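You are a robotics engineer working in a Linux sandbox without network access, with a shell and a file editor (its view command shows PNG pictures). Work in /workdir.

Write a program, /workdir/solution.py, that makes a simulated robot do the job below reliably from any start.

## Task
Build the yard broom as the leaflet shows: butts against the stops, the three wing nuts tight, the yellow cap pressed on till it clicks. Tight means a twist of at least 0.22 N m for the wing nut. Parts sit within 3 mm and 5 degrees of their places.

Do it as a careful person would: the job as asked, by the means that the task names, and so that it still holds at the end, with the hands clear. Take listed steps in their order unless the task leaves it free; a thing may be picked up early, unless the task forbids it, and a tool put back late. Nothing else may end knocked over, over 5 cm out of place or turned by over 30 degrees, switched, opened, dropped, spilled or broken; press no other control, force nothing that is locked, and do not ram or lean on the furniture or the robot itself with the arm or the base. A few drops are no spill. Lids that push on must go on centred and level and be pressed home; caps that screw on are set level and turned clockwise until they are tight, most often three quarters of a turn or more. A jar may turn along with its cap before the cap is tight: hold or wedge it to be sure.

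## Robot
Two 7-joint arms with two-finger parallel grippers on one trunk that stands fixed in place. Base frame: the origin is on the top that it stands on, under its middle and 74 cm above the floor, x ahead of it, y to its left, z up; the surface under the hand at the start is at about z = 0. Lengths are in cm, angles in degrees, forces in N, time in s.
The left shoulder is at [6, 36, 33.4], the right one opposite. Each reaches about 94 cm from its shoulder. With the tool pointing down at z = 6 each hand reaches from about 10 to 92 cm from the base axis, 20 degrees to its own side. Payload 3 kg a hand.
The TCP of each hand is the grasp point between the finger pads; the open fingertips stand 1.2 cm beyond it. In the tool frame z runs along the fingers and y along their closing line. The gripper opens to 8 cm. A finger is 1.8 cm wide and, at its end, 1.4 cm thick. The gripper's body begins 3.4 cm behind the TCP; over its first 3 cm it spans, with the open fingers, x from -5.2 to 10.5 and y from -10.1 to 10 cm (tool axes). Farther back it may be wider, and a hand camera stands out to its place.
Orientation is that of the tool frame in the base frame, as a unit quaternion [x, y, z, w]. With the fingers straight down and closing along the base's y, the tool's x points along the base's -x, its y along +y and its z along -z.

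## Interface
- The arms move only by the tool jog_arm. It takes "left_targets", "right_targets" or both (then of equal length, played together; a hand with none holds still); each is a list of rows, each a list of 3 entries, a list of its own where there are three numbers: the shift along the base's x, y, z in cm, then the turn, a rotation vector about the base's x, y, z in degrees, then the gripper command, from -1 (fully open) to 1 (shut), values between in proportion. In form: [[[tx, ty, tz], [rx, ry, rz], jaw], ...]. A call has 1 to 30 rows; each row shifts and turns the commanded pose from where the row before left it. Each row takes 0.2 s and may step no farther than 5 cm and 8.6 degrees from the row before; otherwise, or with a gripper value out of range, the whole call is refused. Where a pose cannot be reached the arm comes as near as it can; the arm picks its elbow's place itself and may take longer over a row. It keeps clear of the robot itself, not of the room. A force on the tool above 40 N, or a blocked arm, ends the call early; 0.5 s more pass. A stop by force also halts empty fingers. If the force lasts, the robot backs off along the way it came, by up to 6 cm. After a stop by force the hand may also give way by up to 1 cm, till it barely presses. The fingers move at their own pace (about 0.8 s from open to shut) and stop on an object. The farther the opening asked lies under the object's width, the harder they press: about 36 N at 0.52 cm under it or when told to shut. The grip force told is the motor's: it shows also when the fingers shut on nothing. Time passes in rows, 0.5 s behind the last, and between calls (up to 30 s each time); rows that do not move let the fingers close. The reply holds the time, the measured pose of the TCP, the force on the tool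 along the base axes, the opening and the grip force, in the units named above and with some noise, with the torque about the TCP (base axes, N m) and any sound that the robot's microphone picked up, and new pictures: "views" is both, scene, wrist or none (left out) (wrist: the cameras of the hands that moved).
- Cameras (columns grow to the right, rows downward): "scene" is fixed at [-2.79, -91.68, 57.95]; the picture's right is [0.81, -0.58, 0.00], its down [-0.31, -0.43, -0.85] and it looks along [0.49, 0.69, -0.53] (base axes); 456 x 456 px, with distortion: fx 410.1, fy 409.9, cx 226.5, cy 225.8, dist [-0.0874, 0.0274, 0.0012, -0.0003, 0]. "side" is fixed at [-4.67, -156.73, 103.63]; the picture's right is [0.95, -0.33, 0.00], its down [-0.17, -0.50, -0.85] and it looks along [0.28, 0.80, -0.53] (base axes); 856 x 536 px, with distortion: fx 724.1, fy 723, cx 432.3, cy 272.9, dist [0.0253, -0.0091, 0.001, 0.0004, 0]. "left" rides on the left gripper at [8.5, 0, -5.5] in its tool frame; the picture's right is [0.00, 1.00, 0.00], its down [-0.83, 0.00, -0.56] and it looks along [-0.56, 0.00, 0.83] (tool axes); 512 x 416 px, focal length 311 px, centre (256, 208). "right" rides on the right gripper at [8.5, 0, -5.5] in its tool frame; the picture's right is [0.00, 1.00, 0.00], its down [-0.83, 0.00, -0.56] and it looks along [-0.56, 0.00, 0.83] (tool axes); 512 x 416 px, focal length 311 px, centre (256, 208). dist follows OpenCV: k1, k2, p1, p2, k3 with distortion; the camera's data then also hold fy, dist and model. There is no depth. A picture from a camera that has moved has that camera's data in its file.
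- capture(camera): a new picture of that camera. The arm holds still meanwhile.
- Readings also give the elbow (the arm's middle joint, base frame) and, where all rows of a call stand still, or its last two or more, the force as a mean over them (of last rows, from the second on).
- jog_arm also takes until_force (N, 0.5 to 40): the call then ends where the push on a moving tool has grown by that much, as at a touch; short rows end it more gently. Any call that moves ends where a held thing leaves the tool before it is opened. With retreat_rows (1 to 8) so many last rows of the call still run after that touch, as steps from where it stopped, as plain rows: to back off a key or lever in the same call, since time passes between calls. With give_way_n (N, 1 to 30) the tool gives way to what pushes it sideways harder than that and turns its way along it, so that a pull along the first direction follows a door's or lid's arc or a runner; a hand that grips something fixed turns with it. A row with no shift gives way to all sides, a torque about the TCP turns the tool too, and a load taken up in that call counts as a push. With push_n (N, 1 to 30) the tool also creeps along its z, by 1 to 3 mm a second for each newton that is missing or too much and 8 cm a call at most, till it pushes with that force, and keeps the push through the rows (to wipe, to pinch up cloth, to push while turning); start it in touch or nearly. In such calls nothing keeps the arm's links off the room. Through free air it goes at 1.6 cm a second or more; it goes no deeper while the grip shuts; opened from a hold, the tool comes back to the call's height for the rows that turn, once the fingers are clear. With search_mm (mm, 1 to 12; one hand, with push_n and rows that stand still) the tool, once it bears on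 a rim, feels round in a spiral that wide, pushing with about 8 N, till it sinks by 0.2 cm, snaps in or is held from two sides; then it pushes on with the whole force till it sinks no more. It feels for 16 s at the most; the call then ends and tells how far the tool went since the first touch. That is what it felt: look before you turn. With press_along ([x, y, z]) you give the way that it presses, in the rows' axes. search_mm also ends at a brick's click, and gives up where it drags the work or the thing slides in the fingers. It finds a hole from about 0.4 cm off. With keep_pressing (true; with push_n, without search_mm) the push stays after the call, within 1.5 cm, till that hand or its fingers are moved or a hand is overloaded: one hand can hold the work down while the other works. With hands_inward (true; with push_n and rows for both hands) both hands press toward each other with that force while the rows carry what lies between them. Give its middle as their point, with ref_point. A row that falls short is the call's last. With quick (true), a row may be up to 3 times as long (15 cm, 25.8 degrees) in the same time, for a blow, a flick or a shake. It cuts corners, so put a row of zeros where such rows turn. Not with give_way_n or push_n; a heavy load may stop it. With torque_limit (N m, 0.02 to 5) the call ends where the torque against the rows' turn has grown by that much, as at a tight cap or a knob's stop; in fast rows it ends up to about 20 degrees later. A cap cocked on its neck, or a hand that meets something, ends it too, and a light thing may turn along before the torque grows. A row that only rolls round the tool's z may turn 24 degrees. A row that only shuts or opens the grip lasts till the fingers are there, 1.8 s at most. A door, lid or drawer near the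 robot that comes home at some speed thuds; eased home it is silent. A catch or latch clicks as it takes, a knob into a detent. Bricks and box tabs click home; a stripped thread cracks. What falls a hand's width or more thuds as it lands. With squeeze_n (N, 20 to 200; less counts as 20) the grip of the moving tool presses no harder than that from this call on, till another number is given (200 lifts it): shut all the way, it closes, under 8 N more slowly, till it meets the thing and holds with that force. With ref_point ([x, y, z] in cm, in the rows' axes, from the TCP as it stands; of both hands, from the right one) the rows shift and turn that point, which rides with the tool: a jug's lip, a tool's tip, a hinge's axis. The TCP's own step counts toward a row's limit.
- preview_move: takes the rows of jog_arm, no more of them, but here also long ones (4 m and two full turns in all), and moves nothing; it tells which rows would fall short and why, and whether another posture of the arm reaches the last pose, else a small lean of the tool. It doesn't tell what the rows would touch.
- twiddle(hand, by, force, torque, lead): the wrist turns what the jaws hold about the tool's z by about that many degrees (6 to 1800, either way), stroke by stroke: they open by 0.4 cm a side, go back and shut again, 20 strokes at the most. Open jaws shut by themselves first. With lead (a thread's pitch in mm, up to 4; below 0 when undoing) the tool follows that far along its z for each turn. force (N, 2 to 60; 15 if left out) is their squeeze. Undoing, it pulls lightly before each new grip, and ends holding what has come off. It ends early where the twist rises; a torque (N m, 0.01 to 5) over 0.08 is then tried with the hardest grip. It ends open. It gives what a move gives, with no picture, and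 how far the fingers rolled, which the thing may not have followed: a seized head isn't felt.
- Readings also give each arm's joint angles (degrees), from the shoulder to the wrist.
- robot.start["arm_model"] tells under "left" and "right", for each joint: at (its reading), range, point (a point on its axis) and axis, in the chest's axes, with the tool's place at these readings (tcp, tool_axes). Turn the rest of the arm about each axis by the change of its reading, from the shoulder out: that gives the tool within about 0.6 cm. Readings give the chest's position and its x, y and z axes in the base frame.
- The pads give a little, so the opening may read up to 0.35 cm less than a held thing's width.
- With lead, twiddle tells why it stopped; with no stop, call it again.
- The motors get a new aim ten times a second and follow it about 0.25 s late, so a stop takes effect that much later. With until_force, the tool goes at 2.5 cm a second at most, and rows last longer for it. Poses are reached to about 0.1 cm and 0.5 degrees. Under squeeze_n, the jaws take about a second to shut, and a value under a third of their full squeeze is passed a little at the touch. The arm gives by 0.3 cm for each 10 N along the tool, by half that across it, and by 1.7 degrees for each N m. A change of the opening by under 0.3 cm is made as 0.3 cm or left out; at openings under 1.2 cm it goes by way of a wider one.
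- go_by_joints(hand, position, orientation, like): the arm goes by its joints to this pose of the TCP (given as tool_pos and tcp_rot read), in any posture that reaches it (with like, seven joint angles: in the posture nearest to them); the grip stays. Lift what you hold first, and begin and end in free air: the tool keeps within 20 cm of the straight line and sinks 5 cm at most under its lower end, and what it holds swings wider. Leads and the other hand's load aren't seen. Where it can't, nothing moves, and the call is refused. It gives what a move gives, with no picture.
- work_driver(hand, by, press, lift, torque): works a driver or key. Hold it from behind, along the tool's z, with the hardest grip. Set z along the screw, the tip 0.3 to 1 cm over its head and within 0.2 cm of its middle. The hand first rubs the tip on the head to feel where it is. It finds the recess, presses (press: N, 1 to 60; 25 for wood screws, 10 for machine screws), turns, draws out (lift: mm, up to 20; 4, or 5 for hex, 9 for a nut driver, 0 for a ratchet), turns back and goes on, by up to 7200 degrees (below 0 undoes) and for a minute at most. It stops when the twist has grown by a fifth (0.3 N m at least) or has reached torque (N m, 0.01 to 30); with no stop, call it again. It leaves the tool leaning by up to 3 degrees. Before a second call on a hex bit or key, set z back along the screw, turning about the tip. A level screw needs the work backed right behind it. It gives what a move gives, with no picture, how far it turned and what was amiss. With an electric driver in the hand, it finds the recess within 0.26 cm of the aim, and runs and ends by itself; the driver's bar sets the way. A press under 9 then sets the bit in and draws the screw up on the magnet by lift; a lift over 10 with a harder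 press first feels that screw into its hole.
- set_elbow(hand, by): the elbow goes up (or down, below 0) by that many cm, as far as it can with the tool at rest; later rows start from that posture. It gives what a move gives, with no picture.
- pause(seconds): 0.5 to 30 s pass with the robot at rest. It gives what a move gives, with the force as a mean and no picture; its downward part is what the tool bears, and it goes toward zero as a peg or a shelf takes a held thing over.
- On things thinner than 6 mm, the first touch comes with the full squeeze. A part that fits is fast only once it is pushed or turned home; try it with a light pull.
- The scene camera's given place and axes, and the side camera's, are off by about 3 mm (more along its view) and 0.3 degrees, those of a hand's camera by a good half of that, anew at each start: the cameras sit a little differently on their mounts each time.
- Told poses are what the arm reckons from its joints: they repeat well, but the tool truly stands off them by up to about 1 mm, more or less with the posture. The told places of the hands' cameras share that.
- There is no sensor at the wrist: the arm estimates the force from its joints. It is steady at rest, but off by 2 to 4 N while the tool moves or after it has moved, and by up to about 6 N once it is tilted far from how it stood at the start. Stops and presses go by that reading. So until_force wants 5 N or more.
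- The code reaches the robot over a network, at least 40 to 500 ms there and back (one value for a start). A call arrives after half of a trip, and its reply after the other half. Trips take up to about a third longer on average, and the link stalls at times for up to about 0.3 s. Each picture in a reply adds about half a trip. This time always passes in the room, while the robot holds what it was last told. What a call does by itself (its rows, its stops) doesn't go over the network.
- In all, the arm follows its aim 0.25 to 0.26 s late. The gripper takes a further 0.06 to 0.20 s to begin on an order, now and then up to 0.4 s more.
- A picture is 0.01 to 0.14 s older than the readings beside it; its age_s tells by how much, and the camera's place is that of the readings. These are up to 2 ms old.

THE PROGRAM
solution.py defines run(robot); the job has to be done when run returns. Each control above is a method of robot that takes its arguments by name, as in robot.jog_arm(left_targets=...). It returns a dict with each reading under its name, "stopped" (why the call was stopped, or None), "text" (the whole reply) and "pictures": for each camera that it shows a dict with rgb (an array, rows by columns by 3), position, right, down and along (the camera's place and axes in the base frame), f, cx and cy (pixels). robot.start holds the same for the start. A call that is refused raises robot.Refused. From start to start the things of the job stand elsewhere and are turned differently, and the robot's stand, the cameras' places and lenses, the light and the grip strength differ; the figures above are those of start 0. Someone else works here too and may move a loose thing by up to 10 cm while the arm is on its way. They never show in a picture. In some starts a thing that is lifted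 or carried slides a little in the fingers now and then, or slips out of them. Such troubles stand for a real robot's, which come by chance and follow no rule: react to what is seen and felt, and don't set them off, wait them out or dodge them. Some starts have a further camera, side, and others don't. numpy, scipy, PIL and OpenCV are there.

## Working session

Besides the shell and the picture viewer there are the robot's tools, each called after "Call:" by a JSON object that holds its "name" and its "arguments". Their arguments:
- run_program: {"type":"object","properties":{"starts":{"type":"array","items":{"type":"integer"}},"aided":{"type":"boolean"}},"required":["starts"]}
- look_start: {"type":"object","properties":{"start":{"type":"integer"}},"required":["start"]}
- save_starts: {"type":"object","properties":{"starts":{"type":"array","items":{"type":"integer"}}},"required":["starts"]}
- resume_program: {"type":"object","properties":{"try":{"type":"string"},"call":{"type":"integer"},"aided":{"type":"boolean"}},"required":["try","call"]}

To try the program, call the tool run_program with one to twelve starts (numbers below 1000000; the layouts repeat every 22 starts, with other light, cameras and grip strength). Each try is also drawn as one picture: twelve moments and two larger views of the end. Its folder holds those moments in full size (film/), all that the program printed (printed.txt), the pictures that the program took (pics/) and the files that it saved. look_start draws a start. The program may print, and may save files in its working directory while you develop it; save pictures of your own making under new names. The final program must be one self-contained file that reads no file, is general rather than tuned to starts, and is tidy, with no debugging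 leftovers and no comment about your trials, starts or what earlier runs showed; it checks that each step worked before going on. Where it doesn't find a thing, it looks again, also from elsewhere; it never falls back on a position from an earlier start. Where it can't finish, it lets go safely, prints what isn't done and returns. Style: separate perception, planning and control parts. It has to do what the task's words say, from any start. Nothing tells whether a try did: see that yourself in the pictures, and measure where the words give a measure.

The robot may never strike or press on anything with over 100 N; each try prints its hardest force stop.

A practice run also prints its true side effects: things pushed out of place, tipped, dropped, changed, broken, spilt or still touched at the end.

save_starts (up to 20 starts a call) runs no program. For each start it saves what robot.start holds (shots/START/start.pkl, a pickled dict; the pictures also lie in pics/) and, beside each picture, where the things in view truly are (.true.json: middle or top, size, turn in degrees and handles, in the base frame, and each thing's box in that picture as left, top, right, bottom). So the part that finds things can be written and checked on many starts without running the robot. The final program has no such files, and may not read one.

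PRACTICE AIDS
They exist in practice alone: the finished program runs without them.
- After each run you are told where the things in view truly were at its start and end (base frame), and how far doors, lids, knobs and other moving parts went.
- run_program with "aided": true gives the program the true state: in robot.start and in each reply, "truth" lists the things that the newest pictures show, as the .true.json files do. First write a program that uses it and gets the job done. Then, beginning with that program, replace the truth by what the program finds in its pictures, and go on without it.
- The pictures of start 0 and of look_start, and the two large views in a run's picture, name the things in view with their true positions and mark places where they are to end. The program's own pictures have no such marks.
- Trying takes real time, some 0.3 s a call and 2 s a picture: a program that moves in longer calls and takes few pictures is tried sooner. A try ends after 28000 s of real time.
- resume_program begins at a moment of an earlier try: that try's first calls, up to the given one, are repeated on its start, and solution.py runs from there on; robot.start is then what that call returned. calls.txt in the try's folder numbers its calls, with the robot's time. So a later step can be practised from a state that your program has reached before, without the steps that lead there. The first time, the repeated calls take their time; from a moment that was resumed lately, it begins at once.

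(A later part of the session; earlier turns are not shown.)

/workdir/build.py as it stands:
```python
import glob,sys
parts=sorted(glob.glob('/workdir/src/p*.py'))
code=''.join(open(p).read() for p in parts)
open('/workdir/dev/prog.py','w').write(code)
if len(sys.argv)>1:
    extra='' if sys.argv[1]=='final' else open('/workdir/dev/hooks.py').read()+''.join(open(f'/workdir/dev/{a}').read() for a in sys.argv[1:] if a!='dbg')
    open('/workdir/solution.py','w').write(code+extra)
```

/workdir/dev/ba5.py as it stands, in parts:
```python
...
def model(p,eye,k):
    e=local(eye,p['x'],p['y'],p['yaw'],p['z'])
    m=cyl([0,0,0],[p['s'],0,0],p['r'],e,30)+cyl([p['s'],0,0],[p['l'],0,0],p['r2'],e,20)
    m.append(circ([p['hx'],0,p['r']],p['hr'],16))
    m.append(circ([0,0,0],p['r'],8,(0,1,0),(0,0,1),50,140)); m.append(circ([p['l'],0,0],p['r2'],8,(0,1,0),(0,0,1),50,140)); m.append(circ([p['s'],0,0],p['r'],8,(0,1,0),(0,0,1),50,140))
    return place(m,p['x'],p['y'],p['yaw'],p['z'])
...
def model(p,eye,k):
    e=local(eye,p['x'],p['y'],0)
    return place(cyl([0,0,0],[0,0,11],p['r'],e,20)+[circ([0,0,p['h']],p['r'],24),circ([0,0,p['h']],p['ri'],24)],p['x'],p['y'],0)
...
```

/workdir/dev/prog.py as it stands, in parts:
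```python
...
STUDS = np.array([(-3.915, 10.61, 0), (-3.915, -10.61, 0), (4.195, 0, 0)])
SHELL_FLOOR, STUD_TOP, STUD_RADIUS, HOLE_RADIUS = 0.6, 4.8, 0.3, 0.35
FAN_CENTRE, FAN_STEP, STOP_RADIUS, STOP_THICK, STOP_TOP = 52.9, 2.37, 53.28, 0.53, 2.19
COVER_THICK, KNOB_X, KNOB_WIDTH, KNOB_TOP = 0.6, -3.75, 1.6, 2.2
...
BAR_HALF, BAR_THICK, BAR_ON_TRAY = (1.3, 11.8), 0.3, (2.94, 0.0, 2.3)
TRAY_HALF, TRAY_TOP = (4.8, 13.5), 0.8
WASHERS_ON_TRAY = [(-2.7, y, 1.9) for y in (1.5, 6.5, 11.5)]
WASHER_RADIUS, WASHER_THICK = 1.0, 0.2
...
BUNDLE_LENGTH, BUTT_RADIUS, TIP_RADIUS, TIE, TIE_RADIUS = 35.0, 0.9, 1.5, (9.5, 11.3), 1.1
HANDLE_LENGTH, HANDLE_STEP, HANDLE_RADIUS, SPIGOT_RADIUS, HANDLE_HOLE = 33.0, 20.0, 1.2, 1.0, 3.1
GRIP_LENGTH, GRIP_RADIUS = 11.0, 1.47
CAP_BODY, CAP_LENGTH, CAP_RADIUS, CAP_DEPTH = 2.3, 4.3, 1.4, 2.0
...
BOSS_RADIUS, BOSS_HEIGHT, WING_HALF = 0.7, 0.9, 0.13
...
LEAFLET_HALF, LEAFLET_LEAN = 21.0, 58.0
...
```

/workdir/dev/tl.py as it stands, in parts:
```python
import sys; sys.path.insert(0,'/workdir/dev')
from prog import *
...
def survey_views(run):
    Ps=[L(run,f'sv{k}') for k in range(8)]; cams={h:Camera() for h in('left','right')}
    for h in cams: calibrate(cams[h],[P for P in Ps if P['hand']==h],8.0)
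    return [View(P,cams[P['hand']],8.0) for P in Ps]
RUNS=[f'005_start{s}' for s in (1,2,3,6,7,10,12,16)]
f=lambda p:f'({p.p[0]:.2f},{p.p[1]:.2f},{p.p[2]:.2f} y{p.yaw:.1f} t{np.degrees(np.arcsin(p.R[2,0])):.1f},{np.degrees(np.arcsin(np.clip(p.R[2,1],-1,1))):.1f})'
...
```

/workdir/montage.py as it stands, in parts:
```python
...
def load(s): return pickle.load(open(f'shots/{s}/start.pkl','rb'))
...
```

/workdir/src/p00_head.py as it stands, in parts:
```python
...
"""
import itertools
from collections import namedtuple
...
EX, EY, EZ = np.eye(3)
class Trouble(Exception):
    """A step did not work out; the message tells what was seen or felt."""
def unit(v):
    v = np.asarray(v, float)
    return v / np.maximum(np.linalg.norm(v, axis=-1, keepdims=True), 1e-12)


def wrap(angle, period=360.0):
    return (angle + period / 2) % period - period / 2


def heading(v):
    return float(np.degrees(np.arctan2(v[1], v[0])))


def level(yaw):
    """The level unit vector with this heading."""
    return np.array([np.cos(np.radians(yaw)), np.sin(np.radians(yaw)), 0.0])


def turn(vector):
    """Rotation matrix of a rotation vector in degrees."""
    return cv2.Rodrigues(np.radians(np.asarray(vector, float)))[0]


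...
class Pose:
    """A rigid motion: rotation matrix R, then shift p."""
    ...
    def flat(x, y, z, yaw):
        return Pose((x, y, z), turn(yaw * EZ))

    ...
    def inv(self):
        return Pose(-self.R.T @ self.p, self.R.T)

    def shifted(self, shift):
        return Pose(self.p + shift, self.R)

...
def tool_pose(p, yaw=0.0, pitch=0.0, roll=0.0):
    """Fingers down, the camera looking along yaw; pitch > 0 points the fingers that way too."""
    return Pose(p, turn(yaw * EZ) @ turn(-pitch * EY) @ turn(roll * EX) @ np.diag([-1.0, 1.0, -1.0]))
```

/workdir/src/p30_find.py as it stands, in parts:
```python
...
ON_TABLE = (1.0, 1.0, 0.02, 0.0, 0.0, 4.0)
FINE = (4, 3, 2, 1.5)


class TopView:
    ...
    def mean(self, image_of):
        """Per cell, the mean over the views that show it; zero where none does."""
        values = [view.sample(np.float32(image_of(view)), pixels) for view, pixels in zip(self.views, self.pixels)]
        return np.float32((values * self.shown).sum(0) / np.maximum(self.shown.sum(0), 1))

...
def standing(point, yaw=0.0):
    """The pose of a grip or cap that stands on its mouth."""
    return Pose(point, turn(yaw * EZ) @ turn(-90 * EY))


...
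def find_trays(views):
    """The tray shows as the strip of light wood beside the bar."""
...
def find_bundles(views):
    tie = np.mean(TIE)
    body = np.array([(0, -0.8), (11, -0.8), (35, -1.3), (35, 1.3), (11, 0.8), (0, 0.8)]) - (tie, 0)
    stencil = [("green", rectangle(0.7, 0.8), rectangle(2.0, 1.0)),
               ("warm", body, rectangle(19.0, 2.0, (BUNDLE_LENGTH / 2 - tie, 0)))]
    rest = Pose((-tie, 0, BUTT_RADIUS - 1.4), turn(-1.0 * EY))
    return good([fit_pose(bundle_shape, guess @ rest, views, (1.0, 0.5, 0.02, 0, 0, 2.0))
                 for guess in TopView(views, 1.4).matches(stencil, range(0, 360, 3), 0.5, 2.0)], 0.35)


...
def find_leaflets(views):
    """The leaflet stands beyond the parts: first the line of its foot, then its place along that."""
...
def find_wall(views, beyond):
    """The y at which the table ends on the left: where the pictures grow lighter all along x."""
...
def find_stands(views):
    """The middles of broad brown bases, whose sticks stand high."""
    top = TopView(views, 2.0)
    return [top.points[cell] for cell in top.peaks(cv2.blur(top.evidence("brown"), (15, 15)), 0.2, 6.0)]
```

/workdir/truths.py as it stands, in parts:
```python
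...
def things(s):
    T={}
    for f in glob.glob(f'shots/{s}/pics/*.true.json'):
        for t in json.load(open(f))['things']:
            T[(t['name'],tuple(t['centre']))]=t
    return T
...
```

```bash
cd /workdir && cat > src/p40_plan.py <<'E'


# ======================================================================================
# Planning. A stance is a tool pose as six numbers: x, y, z, yaw, pitch and roll.
# ======================================================================================

Solid = namedtuple("Solid", "low high pad", defaults=[0.0])
Kind = namedtuple("Kind", "name solids shape find grasps rests", defaults=[None] * 4)
Grasp = namedtuple("Grasp", "tool width opening cost exact")
Transfer = namedtuple("Transfer", "arm grasp target")

FINGERTIP = 1.2
HOVER = 7.0
BUNDLE_REST = Pose(BUTT_RADIUS * EZ, turn(-1.0 * EY))


class Thing:
    """Something on the table. It is fitted once it has its place in the broom."""

    def __init__(self, kind, pose):
        self.kind, self.pose, self.fitted = kind, pose, False


def corners(solid):
    return np.array(list(itertools.product(*zip(np.subtract(solid.low, solid.pad), np.add(solid.high, solid.pad)))))


def balls(solids, spacing=1.5):
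    """Rows of x, y, z and radius that fill these solids."""
    return np.array([(*point, solid.pad) for solid in solids for point in itertools.product(
        *(np.linspace(a, b, int(np.ceil((b - a) / spacing)) + 1) for a, b in zip(solid.low, solid.high)))])


def moved(pose, body):
    return np.column_stack([pose(body[:, :3]), body[:, 3]])


@functools.lru_cache(maxsize=None)
def gripper_balls(opening):
    inner = opening / 2
    fingers = [Solid((-0.9, min(side * a, side * b), z0), (0.9, max(side * a, side * b), z1)) for side in (1, -1)
               for a, b, z0, z1 in ((inner, inner + 1.4, -0.6, FINGERTIP), (inner + 0.3, inner + 2.3, -3.4, -1.8))]
    housing = [Solid((-1.6, -8.6, -8.9), (1.6, 8.6, -4.9), 1.5), Solid((-5.2, -1.8, -8.5), (-5.2, 1.8, -4.5)),
               Solid((9.23, 0, -6.58), (9.23, 0, -6.58), 1.85), Solid((4, 0, -9), (8, 0, -9), 1.2),
               Solid((0, 0, -22), (0, 0, -14), 6.0)]
    return np.vstack([balls(fingers, 1.0), balls(housing, 2.0)])


class Obstacles:
    """The solids of some things. The arms shun the robot's own parts by a little more."""

    def __init__(self, things):
        pairs = [(thing, solid) for thing in things for solid in thing.kind.solids]
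        self.things = [thing for thing, _ in pairs]
        self.axes = np.array([thing.pose.R for thing in self.things]).reshape(-1, 3, 3)
        self.centres = np.array([t.pose(np.add(s.low, s.high) / 2) for t, s in pairs]).reshape(-1, 3)
        self.halves = np.array([np.subtract(s.high, s.low) / 2 for _, s in pairs]).reshape(-1, 3)
        self.pads = np.array([solid.pad for _, solid in pairs])
        self.shunned = np.array([3.0 * (thing.kind is ARM_BASE) for thing in self.things])
        self.spans = np.einsum("nij,nj->ni", np.abs(self.axes), self.halves) + (self.pads + self.shunned)[:, None]

    def near(self, body, margin, shy=False):
        """The things that come nearer to these balls than the margin."""
        reach = body[:, 3].max() + margin
        low, high = body[:, :3].min(0) - reach, body[:, :3].max(0) + reach
        found = []
        for n in np.flatnonzero(np.all((self.centres + self.spans > low) & (self.centres - self.spans < high), 1)):
            outside = np.maximum(np.abs((body[:, :3] - self.centres[n]) @ self.axes[n]) - self.halves[n], 0)
            gap = np.min(np.sqrt(np.einsum("ij,ij->i", outside, outside)) - body[:, 3])
            if gap - self.pads[n] - shy * self.shunned[n] < margin and self.things[n] not in found:
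                found.append(self.things[n])
        return found


def stance_axes(stances):
    return Rotation.from_euler("ZYX", stances[..., 3:] * (1, -1, 1), degrees=True).as_matrix() * (-1, 1, -1)


def stance_pose(stance):
    return Pose(stance[:3], stance_axes(stance))


def raised(stance, by):
    return stance + (0, 0, by, 0, 0, 0)


def between(a, b, step, angle):
    """The stances that lead evenly from a to b in steps no longer than these, b among them."""
    change = b - a
    count = max(np.linalg.norm(change[:3]) / step, (np.hypot(*change[3:5]) + abs(change[5])) / angle, 1)
    return np.linspace(a, b, int(np.ceil(count - 1e-9)) + 1)[1:]


class Arm:
    """What one arm can reach with its elbow up."""
    UPPER, FORE, WRIST, HAND = 32.66, 39.28, 8.8, 20.7

    def __init__(self, side, model, chest):
        self.side = side
        self.shoulder = np.add(chest, model["point"][0])
        self.mid_roll, self.half_roll = np.mean(model["range"][6]), np.ptp(model["range"][6]) / 2
        self.least_stretch = 21.5

    def stance(self, pose):
        """The stance of a tool pose, with the yaw that lies in the range of the last joint."""
        yaw, pitch, roll = Rotation.from_matrix(pose.R * (-1, 1, -1)).as_euler("ZYX", degrees=True)
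        middle = heading(pose.p - self.shoulder) + self.mid_roll
        return np.array([*pose.p, middle + wrap(yaw - middle), -pitch, roll])

    def ease(self, stances):
        """How far the worst of these stances is from the arm's limits; below zero it is out of reach."""
        stances = np.atleast_2d(stances)
        axes = stance_axes(stances)
        along = axes[:, :, 2]
        hub = stances[:, :3] - self.HAND * along - self.shoulder
        offset = unit(hub * (1, 1, 0))
        for _ in range(3):
            wrist = hub - self.WRIST * offset
            stretch, outward = np.linalg.norm(wrist, axis=1), unit(wrist * (1, 1, 0))
            bend = np.arccos(np.clip((self.FORE ** 2 + stretch ** 2 - self.UPPER ** 2) / (2 * self.FORE * stretch), -1, 1))
            slope = (np.arcsin(wrist[:, 2] / stretch) - bend - np.radians(12.1))[:, None]
            forearm = np.cos(slope) * outward + np.sin(slope) * EZ
            cosine = np.sum(forearm * along, 1)
            offset = unit(forearm - cosine[:, None] * along)
        roll = np.degrees(np.arctan2(np.sum(offset * axes[:, :, 1], 1), -np.sum(offset * axes[:, :, 0], 1)))
        twist = np.degrees(np.arccos(np.clip(np.sum(offset * np.cross(forearm, np.cross(outward, EZ)) * -1, 1), -1, 1)))
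        return min(np.min(stretch) - self.least_stretch, 69.5 - np.max(stretch),
                   np.min(np.hypot(wrist[:, 0], wrist[:, 1])) - 13.0,
                   (np.degrees(np.arccos(np.max(cosine))) - 14.0) / 2, (100.0 - np.max(twist)) / 5,
                   (self.half_roll - 8.0 - np.max(np.abs(wrap(-roll - self.mid_roll)))) / 4)


def lowest_corner(pitch):
    """How far the lower corner of a fingertip lies under the TCP."""
    return FINGERTIP * np.cos(np.radians(pitch)) + 0.9 * abs(np.sin(np.radians(pitch)))


def grasp_in(pose, tool, width, opening, cost=0.0, exact=True):
    """A grasp whose tool pose is given in the base frame, of a thing with this pose."""
    return Grasp(pose.inv() @ tool, width, opening, cost, exact)


def shell_grasps(pose):
    return [Grasp(tool_pose((2.3, 0, SHELL_FLOOR + 0.12 + FINGERTIP), yaw), 3.34, 5.0, 0, True) for yaw in (0, 180)]


def cover_grasps(pose):
    """By the knob; the exact ones bring a hole into the camera's view."""
    return [Grasp(tool_pose((KNOB_X, y, COVER_THICK + 0.15 + FINGERTIP), yaw), KNOB_WIDTH, 3.5, 0, y * yaw < 0)
            for y in (0, 4.2, -4.2) for yaw in (90, -90)]


def bar_grasps(pose):
    return [Grasp(tool_pose((0, y, FINGERTIP - BAR_THICK - 0.35), yaw), 2 * BAR_HALF[0], 4.2, 0, y * yaw < 0)
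            for y in (0, 4.2, -4.2) for yaw in (90, -90)]


def bundle_grasps(pose):
    """The exact ones have the tie in the camera's view."""
    return [Grasp(tool_pose((x, 0, FINGERTIP - 0.65), yaw), width, width + 1.3, abs(x - 17) / 2, yaw == 0 and 12 < x < 17)
            for x, width in ((16, 2.1), (13.5, 2.0), (22, 2.3), (7.5, 1.8), (3, 1.8)) for yaw in (0, 180)]


def handle_grasps(pose):
    return [Grasp(tool_pose((x, 0, FINGERTIP - 0.9), yaw), 2 * HANDLE_RADIUS, 4.0, abs(x - 15) / 4, yaw == 0 and x < 10)
            for x in (9.6, 15, 18.5) for yaw in (0, 180)]


def washer_grasps(pose):
    depth = min(WASHER_THICK + 0.3, pose.p[2] - 0.03)
    return [Grasp(tool_pose((0, 0, FINGERTIP - depth), yaw), 2 * WASHER_RADIUS, 3.4, 0, True) for yaw in (0, 180)]


def is_upright(pose, axis):
    return pose.R[2, axis] > 0.7


def grip_grasps(pose):
    width = 2 * GRIP_RADIUS
    if not is_upright(pose, 0):
        return [Grasp(tool_pose((x, 0, FINGERTIP - 1.1), yaw), width, 4.6, abs(x - 6) / 2, yaw == 0 and x == 6)
                for x in (6.0, 2.5, 9.5) for yaw in (0, 180)]
    return [grasp_in(pose, tool_pose(pose(x * EX), yaw, pitch), width, 5.0, cost, False)
            for x, pitch, cost in ((9.6, 0, 0), (9.0, 50, 0), (9.0, -60, 1)) for yaw in range(0, 360, 30)]


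def cap_grasps(pose):
    width = 2 * CAP_RADIUS
    if not is_upright(pose, 0):
        return [Grasp(tool_pose((1.3, 0, FINGERTIP - 1.05), yaw), width, 4.2, 0, yaw == 0) for yaw in (0, 180)]
    return [grasp_in(pose, tool_pose(pose.p + (lowest_corner(pitch) + 0.2) * EZ, yaw, pitch), width, 4.2, 0, False)
            for pitch in (0, -45, 28) for yaw in range(0, 360, 30)]


def nut_grasps(pose):
    """An upright nut is taken by its boss, a lying one by the tips of its wings, or along its thread."""
    if is_upright(pose, 2):
        return [Grasp(tool_pose((0, 0, FINGERTIP + 0.15), yaw), 2 * BOSS_RADIUS, 2.8, 0, True) for yaw in (0, 180)]
    thread, floor = heading(pose.R[:, 2]), pose.p[2] - BOSS_RADIUS
    span, grasps = 3.4 * np.hypot(*pose.R[:2, 0]), []
    for yaw, pitch in ((thread + 180, 20), (thread, -40), (thread + 180, 0), (thread, 0)):
        tips = pose(1.45 * EZ) * (1, 1, 0) + 0.012 * abs(pitch) * level(thread)
        tool = tool_pose(tips + (floor + 0.08 + lowest_corner(pitch)) * EZ, yaw, pitch)
        grasps.append(grasp_in(pose, tool, span, 4.6, 0, False))
    for yaw in (thread + 90, thread - 90):
        tool = tool_pose(pose(0.8 * EZ) * (1, 1, 0) + (floor + 0.1 + FINGERTIP) * EZ, yaw)
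        grasps.append(grasp_in(pose, tool, 1.6, 3.0, 4, False))
    return grasps


def rests_level(height):
    return lambda thing: [(Pose(height * EZ), 0)]


def grip_rests(thing):
    """How a thing may be set down, each way with its cost. The grip is safest on its side."""
    return [(Pose(GRIP_RADIUS * EZ), 0)] + [(standing((0, 0, 0)), 30)] * int(is_upright(thing.pose, 0))


def cap_rests(thing):
    if is_upright(thing.pose, 0):
        return [(Pose(1.36 * EZ, turn(-17 * EY)), 0), (standing((0, 0, 0)), 30)]
    return [(Pose(CAP_RADIUS * EZ), 0)]


def nut_rests(thing):
    """A nut that is let go with a lean of some 20 degrees drops on its underside."""
    if is_upright(thing.pose, 2):
        return [(Pose(), 0)]
    level_pose = Pose(R=turn(-heading(thing.pose.R[:, 2]) * EZ) @ thing.pose.R)
    return [(Pose(0.26 * EZ, turn(-68 * EY)) @ level_pose, 0), (level_pose.shifted(BOSS_RADIUS * EZ), 30)]


def rod(start, end, radius):
    return Solid((start + 0.6 * radius, 0, 0), (end - 0.6 * radius, 0, 0), radius)


def plate(top):
    return [Solid((-7.4, -12, 0), (1.5, 12, top)), Solid((1.5, -8.5, 0), (4.5, 8.5, top)),
            Solid((4.5, -4.5, 0), (7.4, 4.5, top))]


SHELL = Kind("shell", plate(SHELL_FLOOR)
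             + [Solid((-7.4, -10, 0), (0.8, 10, STOP_TOP)), Solid((1.2, -1.7, 0), (7.2, 1.7, 1.9))]
             + [Solid(stud + STUD_RADIUS * EZ, stud + (STUD_TOP - STUD_RADIUS) * EZ, STUD_RADIUS) for stud in STUDS],
             shell_shape, find_shells, shell_grasps, rests_level(0))
COVER = Kind("cover", plate(COVER_THICK) + [Solid((KNOB_X - 0.8, -5.9, 0), (KNOB_X + 0.8, 5.9, KNOB_TOP))],
             cover_shape, find_covers, cover_grasps, rests_level(0))
BAR = Kind("clamp bar", [Solid((-1.3, -11.8, -BAR_THICK), (1.3, 11.8, 0))],
           bar_shape, find_bars, bar_grasps, rests_level(BAR_THICK))
BUNDLE = Kind("bundle", [rod(0, 9.5, BUTT_RADIUS), rod(9, 21, 1.12), rod(20, BUNDLE_LENGTH, 1.4)],
              bundle_shape, find_bundles, bundle_grasps, lambda thing: [(BUNDLE_REST, 0)])
HANDLE = Kind("handle", [rod(0, HANDLE_STEP, HANDLE_RADIUS), rod(HANDLE_STEP - 1, HANDLE_LENGTH, SPIGOT_RADIUS)],
              handle_shape, find_handles, handle_grasps, rests_level(HANDLE_RADIUS))
WASHER = Kind("washer", [Solid((-0.9, -0.9, -WASHER_THICK), (0.9, 0.9, 0))],
              washer_shape, None, washer_grasps, rests_level(WASHER_THICK))
NUT = Kind("wing nut", [Solid((-0.6, -0.6, 0), (0.6, 0.6, BOSS_HEIGHT)), Solid((-1.5, 0, 1.0), (1.5, 0, 1.7), 0.2)],
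           nut_shape, None, nut_grasps, nut_rests)
GRIP = Kind("grip", [rod(0, GRIP_LENGTH, GRIP_RADIUS)], grip_shape, find_grips, grip_grasps, grip_rests)
CAP = Kind("cap", [Solid((0.7, -0.7, -0.7), (1.6, 0.7, 0.7), 0.7), rod(2.3, CAP_LENGTH, 0.9)],
           cap_shape, find_caps, cap_grasps, cap_rests)
TRAY = Kind("tray", [Solid((-4.8, -13.5, 0), (4.8, 13.5, TRAY_TOP))]
            + [Solid((0.9, y - 0.5, 0), (5.0, y + 0.5, 2.0)) for y in (-7, 7)]
            + [Solid((x - 1.5, y - 0.35, 0), (x + 1.5, y + 0.35, 1.7)) for x, y, _ in WASHERS_ON_TRAY],
            tray_shape, find_trays)
LEAFLET = Kind("leaflet", [Solid((0, -LEAFLET_HALF, -16), (32, LEAFLET_HALF, 0), 0.3)])
STAND = Kind("stand", [Solid((-5, -6, 0), (5, 3, 27), 2.0)])
WALL = Kind("wall", [Solid((0, -200, 0), (20, 200, 150))])
ARM_BASE = Kind("robot", [Solid((0, 0, 0), (0, 0, 45), 7.5), Solid((-16, -6.5, 0), (-3, 6.5, 1), 3.0)])
POLE = Kind("pole", [Solid((-4, 0, 0), (0, 0, 60), 5.5)])
IDLE_HAND = Kind("idle hand", [Solid((-4, -9, -25), (9, 9, 0), 2.0)])
# The room that the broom takes, and that which the hands need round and over it.
HEAD_ROOM = Kind("head", plate(STUD_TOP))
FAN_ROOM = Kind("fan", [Solid((x - 7, -half, 0), (x, half, 3)) for x, half in zip(range(-7, -35, -7), (11, 12, 13, 14.3))])
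LANE_ROOM = Kind("lane", [Solid((7, -3.5, 0), (50, 3.5, 3))])
HAND_ROOM = Kind("hands", [Solid((-19, -20, 6), (6, 20, 25)), Solid((6, -10, 6), (48, 10, 25))])


def slot(number):
    """Where a bundle lies in the shell: the grooves fan out from a point on the handle's side."""
    return (Pose.flat(FAN_CENTRE, 0, SHELL_FLOOR + BUTT_RADIUS, 180 + (number - 3.5) * FAN_STEP)
            @ Pose(STOP_RADIUS * EX))


class Workshop:
    """What is known of the table, and the plans that follow from it."""

    def __init__(self, arms):
        self.arms = arms
        self.parts = []
        self.fixtures = [Thing(ARM_BASE, Pose(arm.shoulder * (1, 1, 0))) for arm in arms]
        self.fixtures += [Thing(POLE, Pose()), Thing(WALL, Pose((87.5, 0, 0)))]
        self.site = None

    def all(self, kind):
        return [thing for thing in self.parts + self.fixtures if thing.kind is kind]

    def loose(self, kind):
        return [thing for thing in self.all(kind) if not thing.fitted]

    def one(self, kind):
        return self.all(kind)[0]

    def obstacles(self, *but):
        return Obstacles([thing for thing in self.parts + self.fixtures if thing not in but])

    def rooms(self, *kinds):
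        return [Thing(kind, self.site) for kind in kinds]

    def choose_site(self):
        """The shell's pose from which both arms do the whole job best, with least to clear away."""
        key_points = np.array([slot(0)(15 * EX), slot(7)(15 * EX), *STUDS, (11, 0, 0), (28, 0, 0), (42, 0, 0)])
        shell, bundles = self.one(SHELL), self.all(BUNDLE)
        bases = np.array([arm.shoulder[:2] for arm in self.arms])
        least = np.array([[arm.least_stretch + 9.5] for arm in self.arms])
        row = np.mean([bundle.pose.R[:, 0] for bundle in bundles], axis=0)
        choices = []
        for x, y, yaw in itertools.product(range(26, 48), range(-30, 70, 2), (*range(78, 103, 4), *range(-102, -77, 4))):
            pose = Pose.flat(x, y, 0, yaw)
            radii = np.linalg.norm(pose(key_points)[:, :2] - bases[:, None], axis=-1)
            ease = np.minimum(np.minimum(radii - least, 75 - radii), radii[::-1] - 24)
            both = max(min(ease[a, 4], ease[1 - a, -2:].min()) for a in (0, 1))
            cost = -3 * min(ease.max(0).min(), both, 3) + 1.5 * (row @ pose.R[:, 0] > 0) + abs(wrap(yaw - 90, 180)) / 20
            choices.append((cost, pose))
        fixed, loose = Obstacles(self.fixtures), Obstacles([t for t in self.parts if t is not shell])
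        head, fan, lane, hands = (balls(kind.solids, 2.5) for kind in (HEAD_ROOM, FAN_ROOM, LANE_ROOM, HAND_ROOM))
        best = (np.inf, None)
        for cost, pose in sorted(choices, key=lambda choice: choice[0]):
            if cost > best[0]:
                break
            if not fixed.near(moved(pose, np.vstack([head, fan, lane])), 1.2) and not fixed.near(moved(pose, hands), 1.0):
                cost += len(loose.near(moved(pose, head), 1.5)) + 0.3 * len(loose.near(moved(pose, fan), 0.5))
                best = min(best, (cost, pose), key=lambda choice: choice[0])
        if best[1] is None:
            raise Trouble("there is no room to build the broom")
        self.site = best[1]

    def allows(self, arm, tool, opening, obstacles):
        """Whether the arm can come down to this tool pose from above."""
        stance = arm.stance(tool)
        body = moved(tool, gripper_balls(round(opening, 1)))
        return (np.min(body[:, 2] - body[:, 3]) > -0.05 and arm.ease([stance, raised(stance, HOVER)]) > 0
                and not obstacles.near(body, 0.1, shy=True))

    def picks(self, thing, pose, exact=False):
        """The arms and grasps by which a thing at this pose can be taken."""
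        obstacles = self.obstacles(thing)
        return [(arm, grasp) for grasp in thing.kind.grasps(pose) for arm in self.arms
                if (grasp.exact or not exact) and self.allows(arm, pose @ grasp.tool, grasp.opening, obstacles)]

    def effort(self, transfer, pose):
        """What a transfer of a thing from this pose costs: a poor grasp, much turning, a strained arm."""
        arm, grasp, target = transfer
        start, goal = arm.stance(pose @ grasp.tool), arm.stance(target @ grasp.tool)
        return grasp.cost + abs(goal[3] - start[3]) / 60 - min(arm.ease([start, goal]), 6.0)

    def deliveries(self, thing, pose, targets):
        """The ways to bring a thing from this pose to one of its places in the broom, best first."""
        fixed = Obstacles(self.fixtures)
        ways = [Transfer(arm, grasp, target) for arm, grasp in self.picks(thing, pose, exact=True) for target in targets
                if self.allows(arm, target @ grasp.tool, grasp.opening, fixed)]
        return sorted(ways, key=lambda way: self.effort(way, pose))

    def parkings(self, thing, picks, suits=lambda pose: True):
        """Ways to set a thing down clear of all else and of the broom, where it can be taken again."""
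        others = self.obstacles(thing)
        reserved = Obstacles(self.rooms(HEAD_ROOM, FAN_ROOM, LANE_ROOM))
        body, middle = balls(thing.kind.solids, 2.5), np.mean(balls(thing.kind.solids)[:, :3], axis=0)
        here, choices = thing.pose(middle), []
        for rest, cost in thing.kind.rests(thing):
            rest = rest.shifted(-rest(middle) * (1, 1, 0))
            now = heading((thing.pose.R @ rest.R.T)[:, 1]) - 90
            for x, y, yaw in itertools.product(range(18, 76, 3), range(-60, 96, 3), range(-180, 180, 30)):
                choices.append((cost + np.hypot(x - here[0], y - here[1]) / 6 + abs(yaw) / 45, x, y, now + yaw, rest))
        for _, x, y, yaw, rest in sorted(choices, key=lambda choice: choice[0]):
            target = Pose.flat(x, y, 0, yaw) @ rest
            footprint = moved(target, body)
            if reserved.near(footprint, 2.0) or others.near(footprint, 3.2 if footprint[:, 2].max() < 6 else 9.0):
                continue
            ways = [Transfer(arm, grasp, target) for arm, grasp in picks
                    if self.allows(arm, (target @ grasp.tool).shifted(0.1 * EZ), grasp.opening, others)]
            if ways and self.picks(thing, target) and suits(target):
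                yield from sorted(ways, key=lambda way: self.effort(way, thing.pose))[:2]

    def routes(self, arm, start, goal, opening, load, obstacles):
        """Ways from one stance to another, clear of the obstacles: up, across, by a hub if need be, down."""
        hand = gripper_balls(round(opening, 1))

        def clear(stances, margin):
            stances = np.vstack([stances[:1]] + [between(a, b, 2.5, 6.0) for a, b in zip(stances, stances[1:])])
            if arm.ease(stances[1:]) < min(0.0, arm.ease(start) - 1.0):
                return False
            axes = stance_axes(stances)
            for body, shy in ((load, False), (hand, True)):
                if body is not None:
                    points = (body[:, :3] @ axes.transpose(0, 2, 1) + stances[:, None, :3]).reshape(-1, 3)
                    swept = np.column_stack([points, np.tile(body[:, 3], len(stances))])
                    if np.min(swept[:, 2] - swept[:, 3]) < min(margin, 0.5) or obstacles.near(swept, margin, shy):
                        return False
            return True

        crossings = [[start, goal]]
        for x, y in itertools.product(range(30, 62, 6), range(-48, 84, 8)):
            hub = np.array([x, y, 0, *(start + goal)[3:] / 2])
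            crossings += [[start, hub, goal], [start, np.r_[hub[:3], start[3:]], np.r_[hub[:3], goal[3:]], goal]]
        choices = [(2 * rise + 3 * len(way) + np.linalg.norm(np.diff(np.array(way)[:, :2], axis=0), axis=1).sum(), rise, way)
                   for way in crossings for rise in (0, 3, 7, 12, 20)]
        for _, rise, way in sorted(choices, key=lambda choice: choice[0])[:400]:
            way = np.array(way)
            way[:, 2] = max(start[2], goal[2]) + rise
            if clear(way, 0.8):
                yield [*way, goal]

    def viewpoints(self, arm, point, distance, near, pitches=(0, -20)):
        """Stances from which the hand camera has a point well in view, those like a given stance first."""
        sight = np.array([8.5, 0, -5.5]) + distance * unit((-0.42, 0, 0.91))
        stances = []
        for yaw, pitch in itertools.product(near[3] + np.arange(0, 360, 20), pitches):
            tool = tool_pose(point, yaw, pitch)
            stances.append(arm.stance(tool.shifted(-tool.R @ sight)))
        stances = [stance for stance in stances if arm.ease(stance) > 1.0]
        return sorted(stances, key=lambda s: np.linalg.norm((s - near) * (1, 1, 1, 0.3, 0.5, 0.5)))
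E
sed -i 's/^import itertools$/import functools\nimport itertools/' src/p00_head.py
python3 - <<'E'
s=open('/workdir/src/p30_find.py').read()
s=s.replace("rest = Pose((-tie, 0, BUTT_RADIUS - 1.4), turn(-1.0 * EY))","rest = Pose((-tie, 0, -1.4)) @ BUNDLE_REST")
s=s.replace("FINE = (4, 3, 2, 1.5)\n","FINE = (4, 3, 2, 1.5)\nBUNDLE_REST = Pose(BUTT_RADIUS * EZ, turn(-1.0 * EY))\n")
open('/workdir/src/p30_find.py','w').write(s)
s=open('/workdir/src/p40_plan.py').read()
s=s.replace("BUNDLE_REST = Pose(BUTT_RADIUS * EZ, turn(-1.0 * EY))\n","")
open('/workdir/src/p40_plan.py','w').write(s)
E
python3 build.py; cat > tmp/p.py <<'E'
import sys; sys.path.insert(0,'/workdir/dev')
from tl import *
st=pickle.load(open('shots/0/start.pkl','rb'))
arms=[Arm(s,st['arm_model'][s],st['chest position']) for s in('left','right')]
print([(a.shoulder,a.mid_roll,a.half_roll) for a in arms])
a=arms[0]
for r in (28,30,32,40,60,76,79): print(r,[round(a.ease(np.array([6+r,36,z,0,0,0.])),1) for z in(2,9,20,40)])
print([(y,round(a.ease(np.array([56,36,5,y,0,0.])),1)) for y in range(-220,140,20)])
print([(y,round(a.ease(np.array([56,36,5,y,-45,0.])),1)) for y in range(-220,140,20)])
print([(y,round(a.ease(np.array([56,36,5,y,30,0.])),1)) for y in range(-220,140,20)])
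for run in RUNS:
    V=survey_views(run); w=Workshop(arms)
    for k in (SHELL,COVER,BUNDLE,HANDLE,GRIP,CAP,BAR): w.parts+=[Thing(k,p) for p in k.find(V)]
    w.fixtures+=[Thing(TRAY,find_trays(V)[0]),Thing(LEAFLET,find_leaflets(V)[0]@Pose(R=turn(-LEAFLET_LEAN*EY)))]
    wy=find_wall(V,w.one(COVER).pose.p[1]+5); w.fixtures.append(Thing(WALL,Pose.flat(0,wy,0,90)))
    a.least_stretch=29 if wy<62 else 21.5
    w.fixtures+=[Thing(STAND,Pose(p*(1,1,0))) for p in find_stands(V) if p[1]<w.one(BUNDLE).pose.p[1]]
    t=time.time(); w.choose_site(); print(run,'y0',round(wy-93),'site',f(w.site),round(time.time()-t,1))
    print('   picks',[(t.kind.name,len(w.picks(t,t.pose)),len(w.picks(t,t.pose,True))) for t in w.parts])
    for k in (GRIP,HANDLE):
        t=time.time(); th=w.one(k); p=next(w.parkings(th,w.picks(th,th.pose)),None); print('   park',k.name,p and (p.arm.side,f(p.target),p.arm.stance(th.pose@p.grasp.tool).round(),p.arm.stance(p.target@p.grasp.tool).round()),round(time.time()-t,1))
E
python3 tmp/p.py
```

```text
[(array([ 6.  , 36.01, 33.4 ]), np.float64(-45.0), np.float64(164.0)), (array([  6.  , -35.99,  33.4 ]), np.float64(-45.0), np.float64(164.0))]
28 [np.float64(-14.5), np.float64(-1.9), np.float64(-1.0), np.float64(4.0)]
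30 [np.float64(-15.0), np.float64(-1.1), np.float64(0.9), np.float64(4.4)]
32 [np.float64(-15.5), np.float64(-0.7), np.float64(2.8), np.float64(4.8)]
40 [np.float64(-3.9), np.float64(1.7), np.float64(10.5), np.float64(5.7)]
60 [np.float64(6.8), np.float64(10.1), np.float64(10.6), np.float64(5.3)]
76 [np.float64(1.5), np.float64(2.2), np.float64(1.9), np.float64(-3.0)]
79 [np.float64(-1.5), np.float64(-0.8), np.float64(-1.1), np.float64(-5.8)]
[(-220, np.float64(-4.7)), (-200, np.float64(0.3)), (-180, np.float64(3.0)), (-160, np.float64(3.0)), (-140, np.float64(3.0)), (-120, np.float64(3.0)), (-100, np.float64(3.0)), (-80, np.float64(3.0)), (-60, np.float64(3.0)), (-40, np.float64(3.0)), (-20, np.float64(3.0)), (0, np.float64(3.0)), (20, np.float64(3.0)), (40, np.float64(3.0)), (60, np.float64(3.0)), (80, np.float64(3.0)), (100, np.float64(2.7)), (120, np.float64(-2.3))]
[(-220, np.float64(-2.7)), (-200, np.float64(-7.7)), (-180, np.float64(-11.1)), (-160, np.float64(-7.7)), (-140, np.float64(-2.7)), (-120, np.float64(1.7)), (-100, np.float64(4.8)), (-80, np.float64(5.9)), (-60, np.float64(5.5)), (-40, np.float64(4.5)), (-20, np.float64(3.6)), (0, np.float64(3.2)), (20, np.float64(3.6)), (40, np.float64(4.5)), (60, np.float64(5.5)), (80, np.float64(5.9)), (100, np.float64(4.8)), (120, np.float64(1.7))]
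[(-220, np.float64(0.2)), (-200, np.float64(2.6)), (-180, np.float64(5.3)), (-160, np.float64(7.5)), (-140, np.float64(8.0)), (-120, np.float64(8.5)), (-100, np.float64(8.3)), (-80, np.float64(6.8)), (-60, np.float64(3.6)), (-40, np.float64(-1.8)), (-20, np.float64(-9.5)), (0, np.float64(-15.6)), (20, np.float64(-9.5)), (40, np.float64(-3.6)), (60, np.float64(-5.1)), (80, np.float64(-5.0)), (100, np.float64(-3.8)), (120, np.float64(-2.0))]
005_start1 y0 -1 site (41.00,16.00,0.00 y90.0 t0.0,0.0) 1.3
   picks [('shell', 0, 0), ('cover', 5, 2), ('bundle', 2, 0), ('bundle', 15, 4), ('bundle', 3, 0), ('bundle', 4, 0), ('bundle', 10, 4), ('bundle', 9, 2), ('bundle', 9, 4), ('bundle', 9, 3), ('handle', 4, 1), ('grip', 10, 0), ('cap', 0, 0), ('clamp bar', 6, 2)]
   park grip ('left', '(18.00,63.00,0.00 y0.0 t90.0,0.0)', array([ 17.,  24.,   9.,   0., -60.,   0.]), array([ 18.,  63.,   9.,  -0., -60.,   0.])) 2.7
   park handle ('right', '(60.20,-26.15,1.20 y58.1 t0.0,0.0)', array([36., 28.,  2., -2., -0.,  0.]), array([ 68., -13.,   2.,  58.,  -0.,   0.])) 0.6
005_start2 y0 -19 site (34.00,16.00,0.00 y78.0 t0.0,0.0) 1.1
   picks [('shell', 2, 2), ('cover', 6, 2), ('bundle', 13, 4), ('bundle', 7, 2), ('bundle', 8, 0), ('bundle', 4, 2), ('bundle', 4, 2), ('bundle', 2, 0), ('bundle', 5, 2), ('bundle', 5, 2), ('handle', 4, 1), ('grip', 12, 0), ('cap', 2, 1), ('clamp bar', 6, 2)]
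   park grip ('right', '(75.00,-18.00,0.00 y0.0 t90.0,0.0)', array([ 69., -12.,  10.,   0.,  -0.,   0.]), array([ 75., -18.,  10.,   0.,  -0.,   0.])) 1.9
   park handle ('right', '(66.38,-38.27,1.20 y58.9 t0.0,0.0)', array([27., 13.,  1., -1., -0.,  0.]), array([ 74., -25.,   2.,  59.,  -0.,   0.])) 0.7
005_start3 y0 -10 site (36.00,18.00,0.00 y86.0 t0.0,0.0) 1.0
   picks [('shell', 0, 0), ('cover', 6, 2), ('bundle', 2, 1), ('bundle', 9, 4), ('bundle', 5, 2), ('bundle', 12, 4), ('bundle', 5, 2), ('bundle', 8, 2), ('bundle', 0, 0), ('bundle', 12, 4), ('handle', 5, 1), ('grip', 30, 0), ('cap', 0, 0), ('clamp bar', 6, 2)]
   park grip ('right', '(69.00,-9.00,0.00 y0.0 t90.0,0.0)', array([63., -2., 10., -0., -0.,  0.]), array([69., -9., 10.,  0., -0.,  0.])) 4.9
   park handle ('right', '(60.59,-32.39,1.20 y59.7 t0.0,0.0)', array([26., 18.,  2., -0., -0.,  0.]), array([ 68., -19.,   2.,  60.,  -0.,   0.])) 0.6
005_start6 y0 -40 site (34.00,2.00,0.00 y-82.0 t0.0,0.0) 0.9
   picks [('shell', 0, 0), ('cover', 4, 1), ('bundle', 2, 0), ('bundle', 1, 0), ('bundle', 2, 0), ('bundle', 2, 0), ('bundle', 1, 0), ('bundle', 4, 1), ('bundle', 2, 0), ('bundle', 0, 0), ('handle', 2, 0), ('grip', 31, 0), ('cap', 2, 1), ('clamp bar', 12, 4)]
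   park grip ('left', '(66.25,19.24,1.47 y60.0 t0.0,0.0)', array([  28.,  -18.,    9., -180.,  -60.,    0.]), array([  71.,   27.,    1., -120.,   30.,    0.])) 0.9
   park handle ('left', '(66.80,18.49,1.20 y60.5 t0.0,0.0)', array([  36.,  -12.,    2., -179.,   -0.,    0.]), array([  76.,   35.,    2., -119.,   -0.,    0.])) 0.7
005_start7 y0 -30 site (35.00,-2.00,0.00 y82.0 t0.0,0.0) 1.3
   picks [('shell', 1, 1), ('cover', 2, 1), ('bundle', 6, 1), ('bundle', 4, 1), ('bundle', 11, 2), ('bundle', 6, 2), ('bundle', 4, 2), ('bundle', 5, 1), ('bundle', 4, 2), ('bundle', 4, 2), ('handle', 2, 0), ('grip', 15, 0), ('cap', 2, 1), ('clamp bar', 10, 3)]
   park grip ('left', '(24.00,36.00,0.00 y0.0 t90.0,0.0)', array([  11.,  -12.,    9., -180.,   50.,    0.]), array([  24.,   36.,    9., -180.,   50.,    0.])) 2.5
   park handle ('left', '(63.67,27.57,1.20 y60.0 t0.0,0.0)', array([37., -4.,  1.,  0., -0.,  0.]), array([71., 41.,  2., 60., -0.,  0.])) 0.7
005_start10 y0 -29 site (37.00,-12.00,0.00 y98.0 t0.0,0.0) 2.3
   picks [('shell', 1, 1), ('cover', 6, 2), ('bundle', 4, 0), ('bundle', 9, 2), ('bundle', 4, 0), ('bundle', 4, 2), ('bundle', 6, 2), ('bundle', 8, 0), ('bundle', 4, 2), ('bundle', 4, 2), ('handle', 6, 1), ('grip', 20, 0), ('cap', 2, 1), ('clamp bar', 8, 2)]
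   park grip ('right', '(69.00,-33.00,0.00 y0.0 t90.0,0.0)', array([ 61., -29.,  10.,  -0.,  -0.,   0.]), array([ 69., -33.,  10.,   0.,  -0.,   0.])) 2.7
   park handle ('left', '(57.36,25.66,1.20 y-91.2 t0.0,0.0)', array([42., -4.,  1., -1., -0.,  0.]), array([ 57.,   7.,   1., -91.,  -0.,   0.])) 0.2
005_start12 y0 -40 site (34.00,-4.00,0.00 y-78.0 t0.0,0.0) 0.8
   picks [('shell', 2, 2), ('cover', 3, 1), ('bundle', 4, 1), ('bundle', 0, 0), ('bundle', 4, 0), ('bundle', 10, 2), ('bundle', 1, 0), ('bundle', 1, 0), ('bundle', 2, 0), ('bundle', 2, 0), ('handle', 6, 1), ('grip', 15, 0), ('cap', 23, 0), ('clamp bar', 9, 3)]
   park grip ('left', '(57.00,30.00,0.00 y0.0 t90.0,0.0)', array([   6.,  -15.,   10., -150.,   -0.,    0.]), array([  57.,   30.,   10., -150.,   -0.,    0.])) 3.2
   park handle ('left', '(46.39,22.68,1.20 y4.6 t0.0,0.0)', array([  26.,  -12.,    1., -175.,   -0.,    0.]), array([  61.,   24.,    2., -175.,   -0.,    0.])) 0.4
005_start16 y0 0 site (43.00,16.00,0.00 y90.0 t0.0,0.0) 1.3
   picks [('shell', 0, 0), ('cover', 3, 1), ('bundle', 12, 3), ('bundle', 4, 0), ('bundle', 15, 4), ('bundle', 6, 2), ('bundle', 13, 4), ('bundle', 4, 0), ('bundle', 2, 0), ('bundle', 9, 4), ('handle', 1, 0), ('grip', 41, 0), ('cap', 7, 0), ('clamp bar', 6, 2)]
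   park grip ('right', '(66.25,7.76,1.47 y-60.0 t0.0,0.0)', array([34., 20.,  9., -0., 50.,  0.]), array([ 71.,  -0.,   1., -60., -40.,   0.])) 0.5
   park handle ('right', '(63.09,-20.08,1.20 y57.7 t0.0,0.0)', array([41., 26.,  2., -2., -0.,  0.]), array([73., -4.,  2., 58., -0.,  0.])) 0.4/workdir/dev/prog.py:1125: UserWarning: Gimbal lock detected. Setting third angle to zero since it is not possible to uniquely determine all angles.
  if self.allows(arm, (target @ grasp.tool).shifted(0.1 * EZ), grasp.opening, others)]
```

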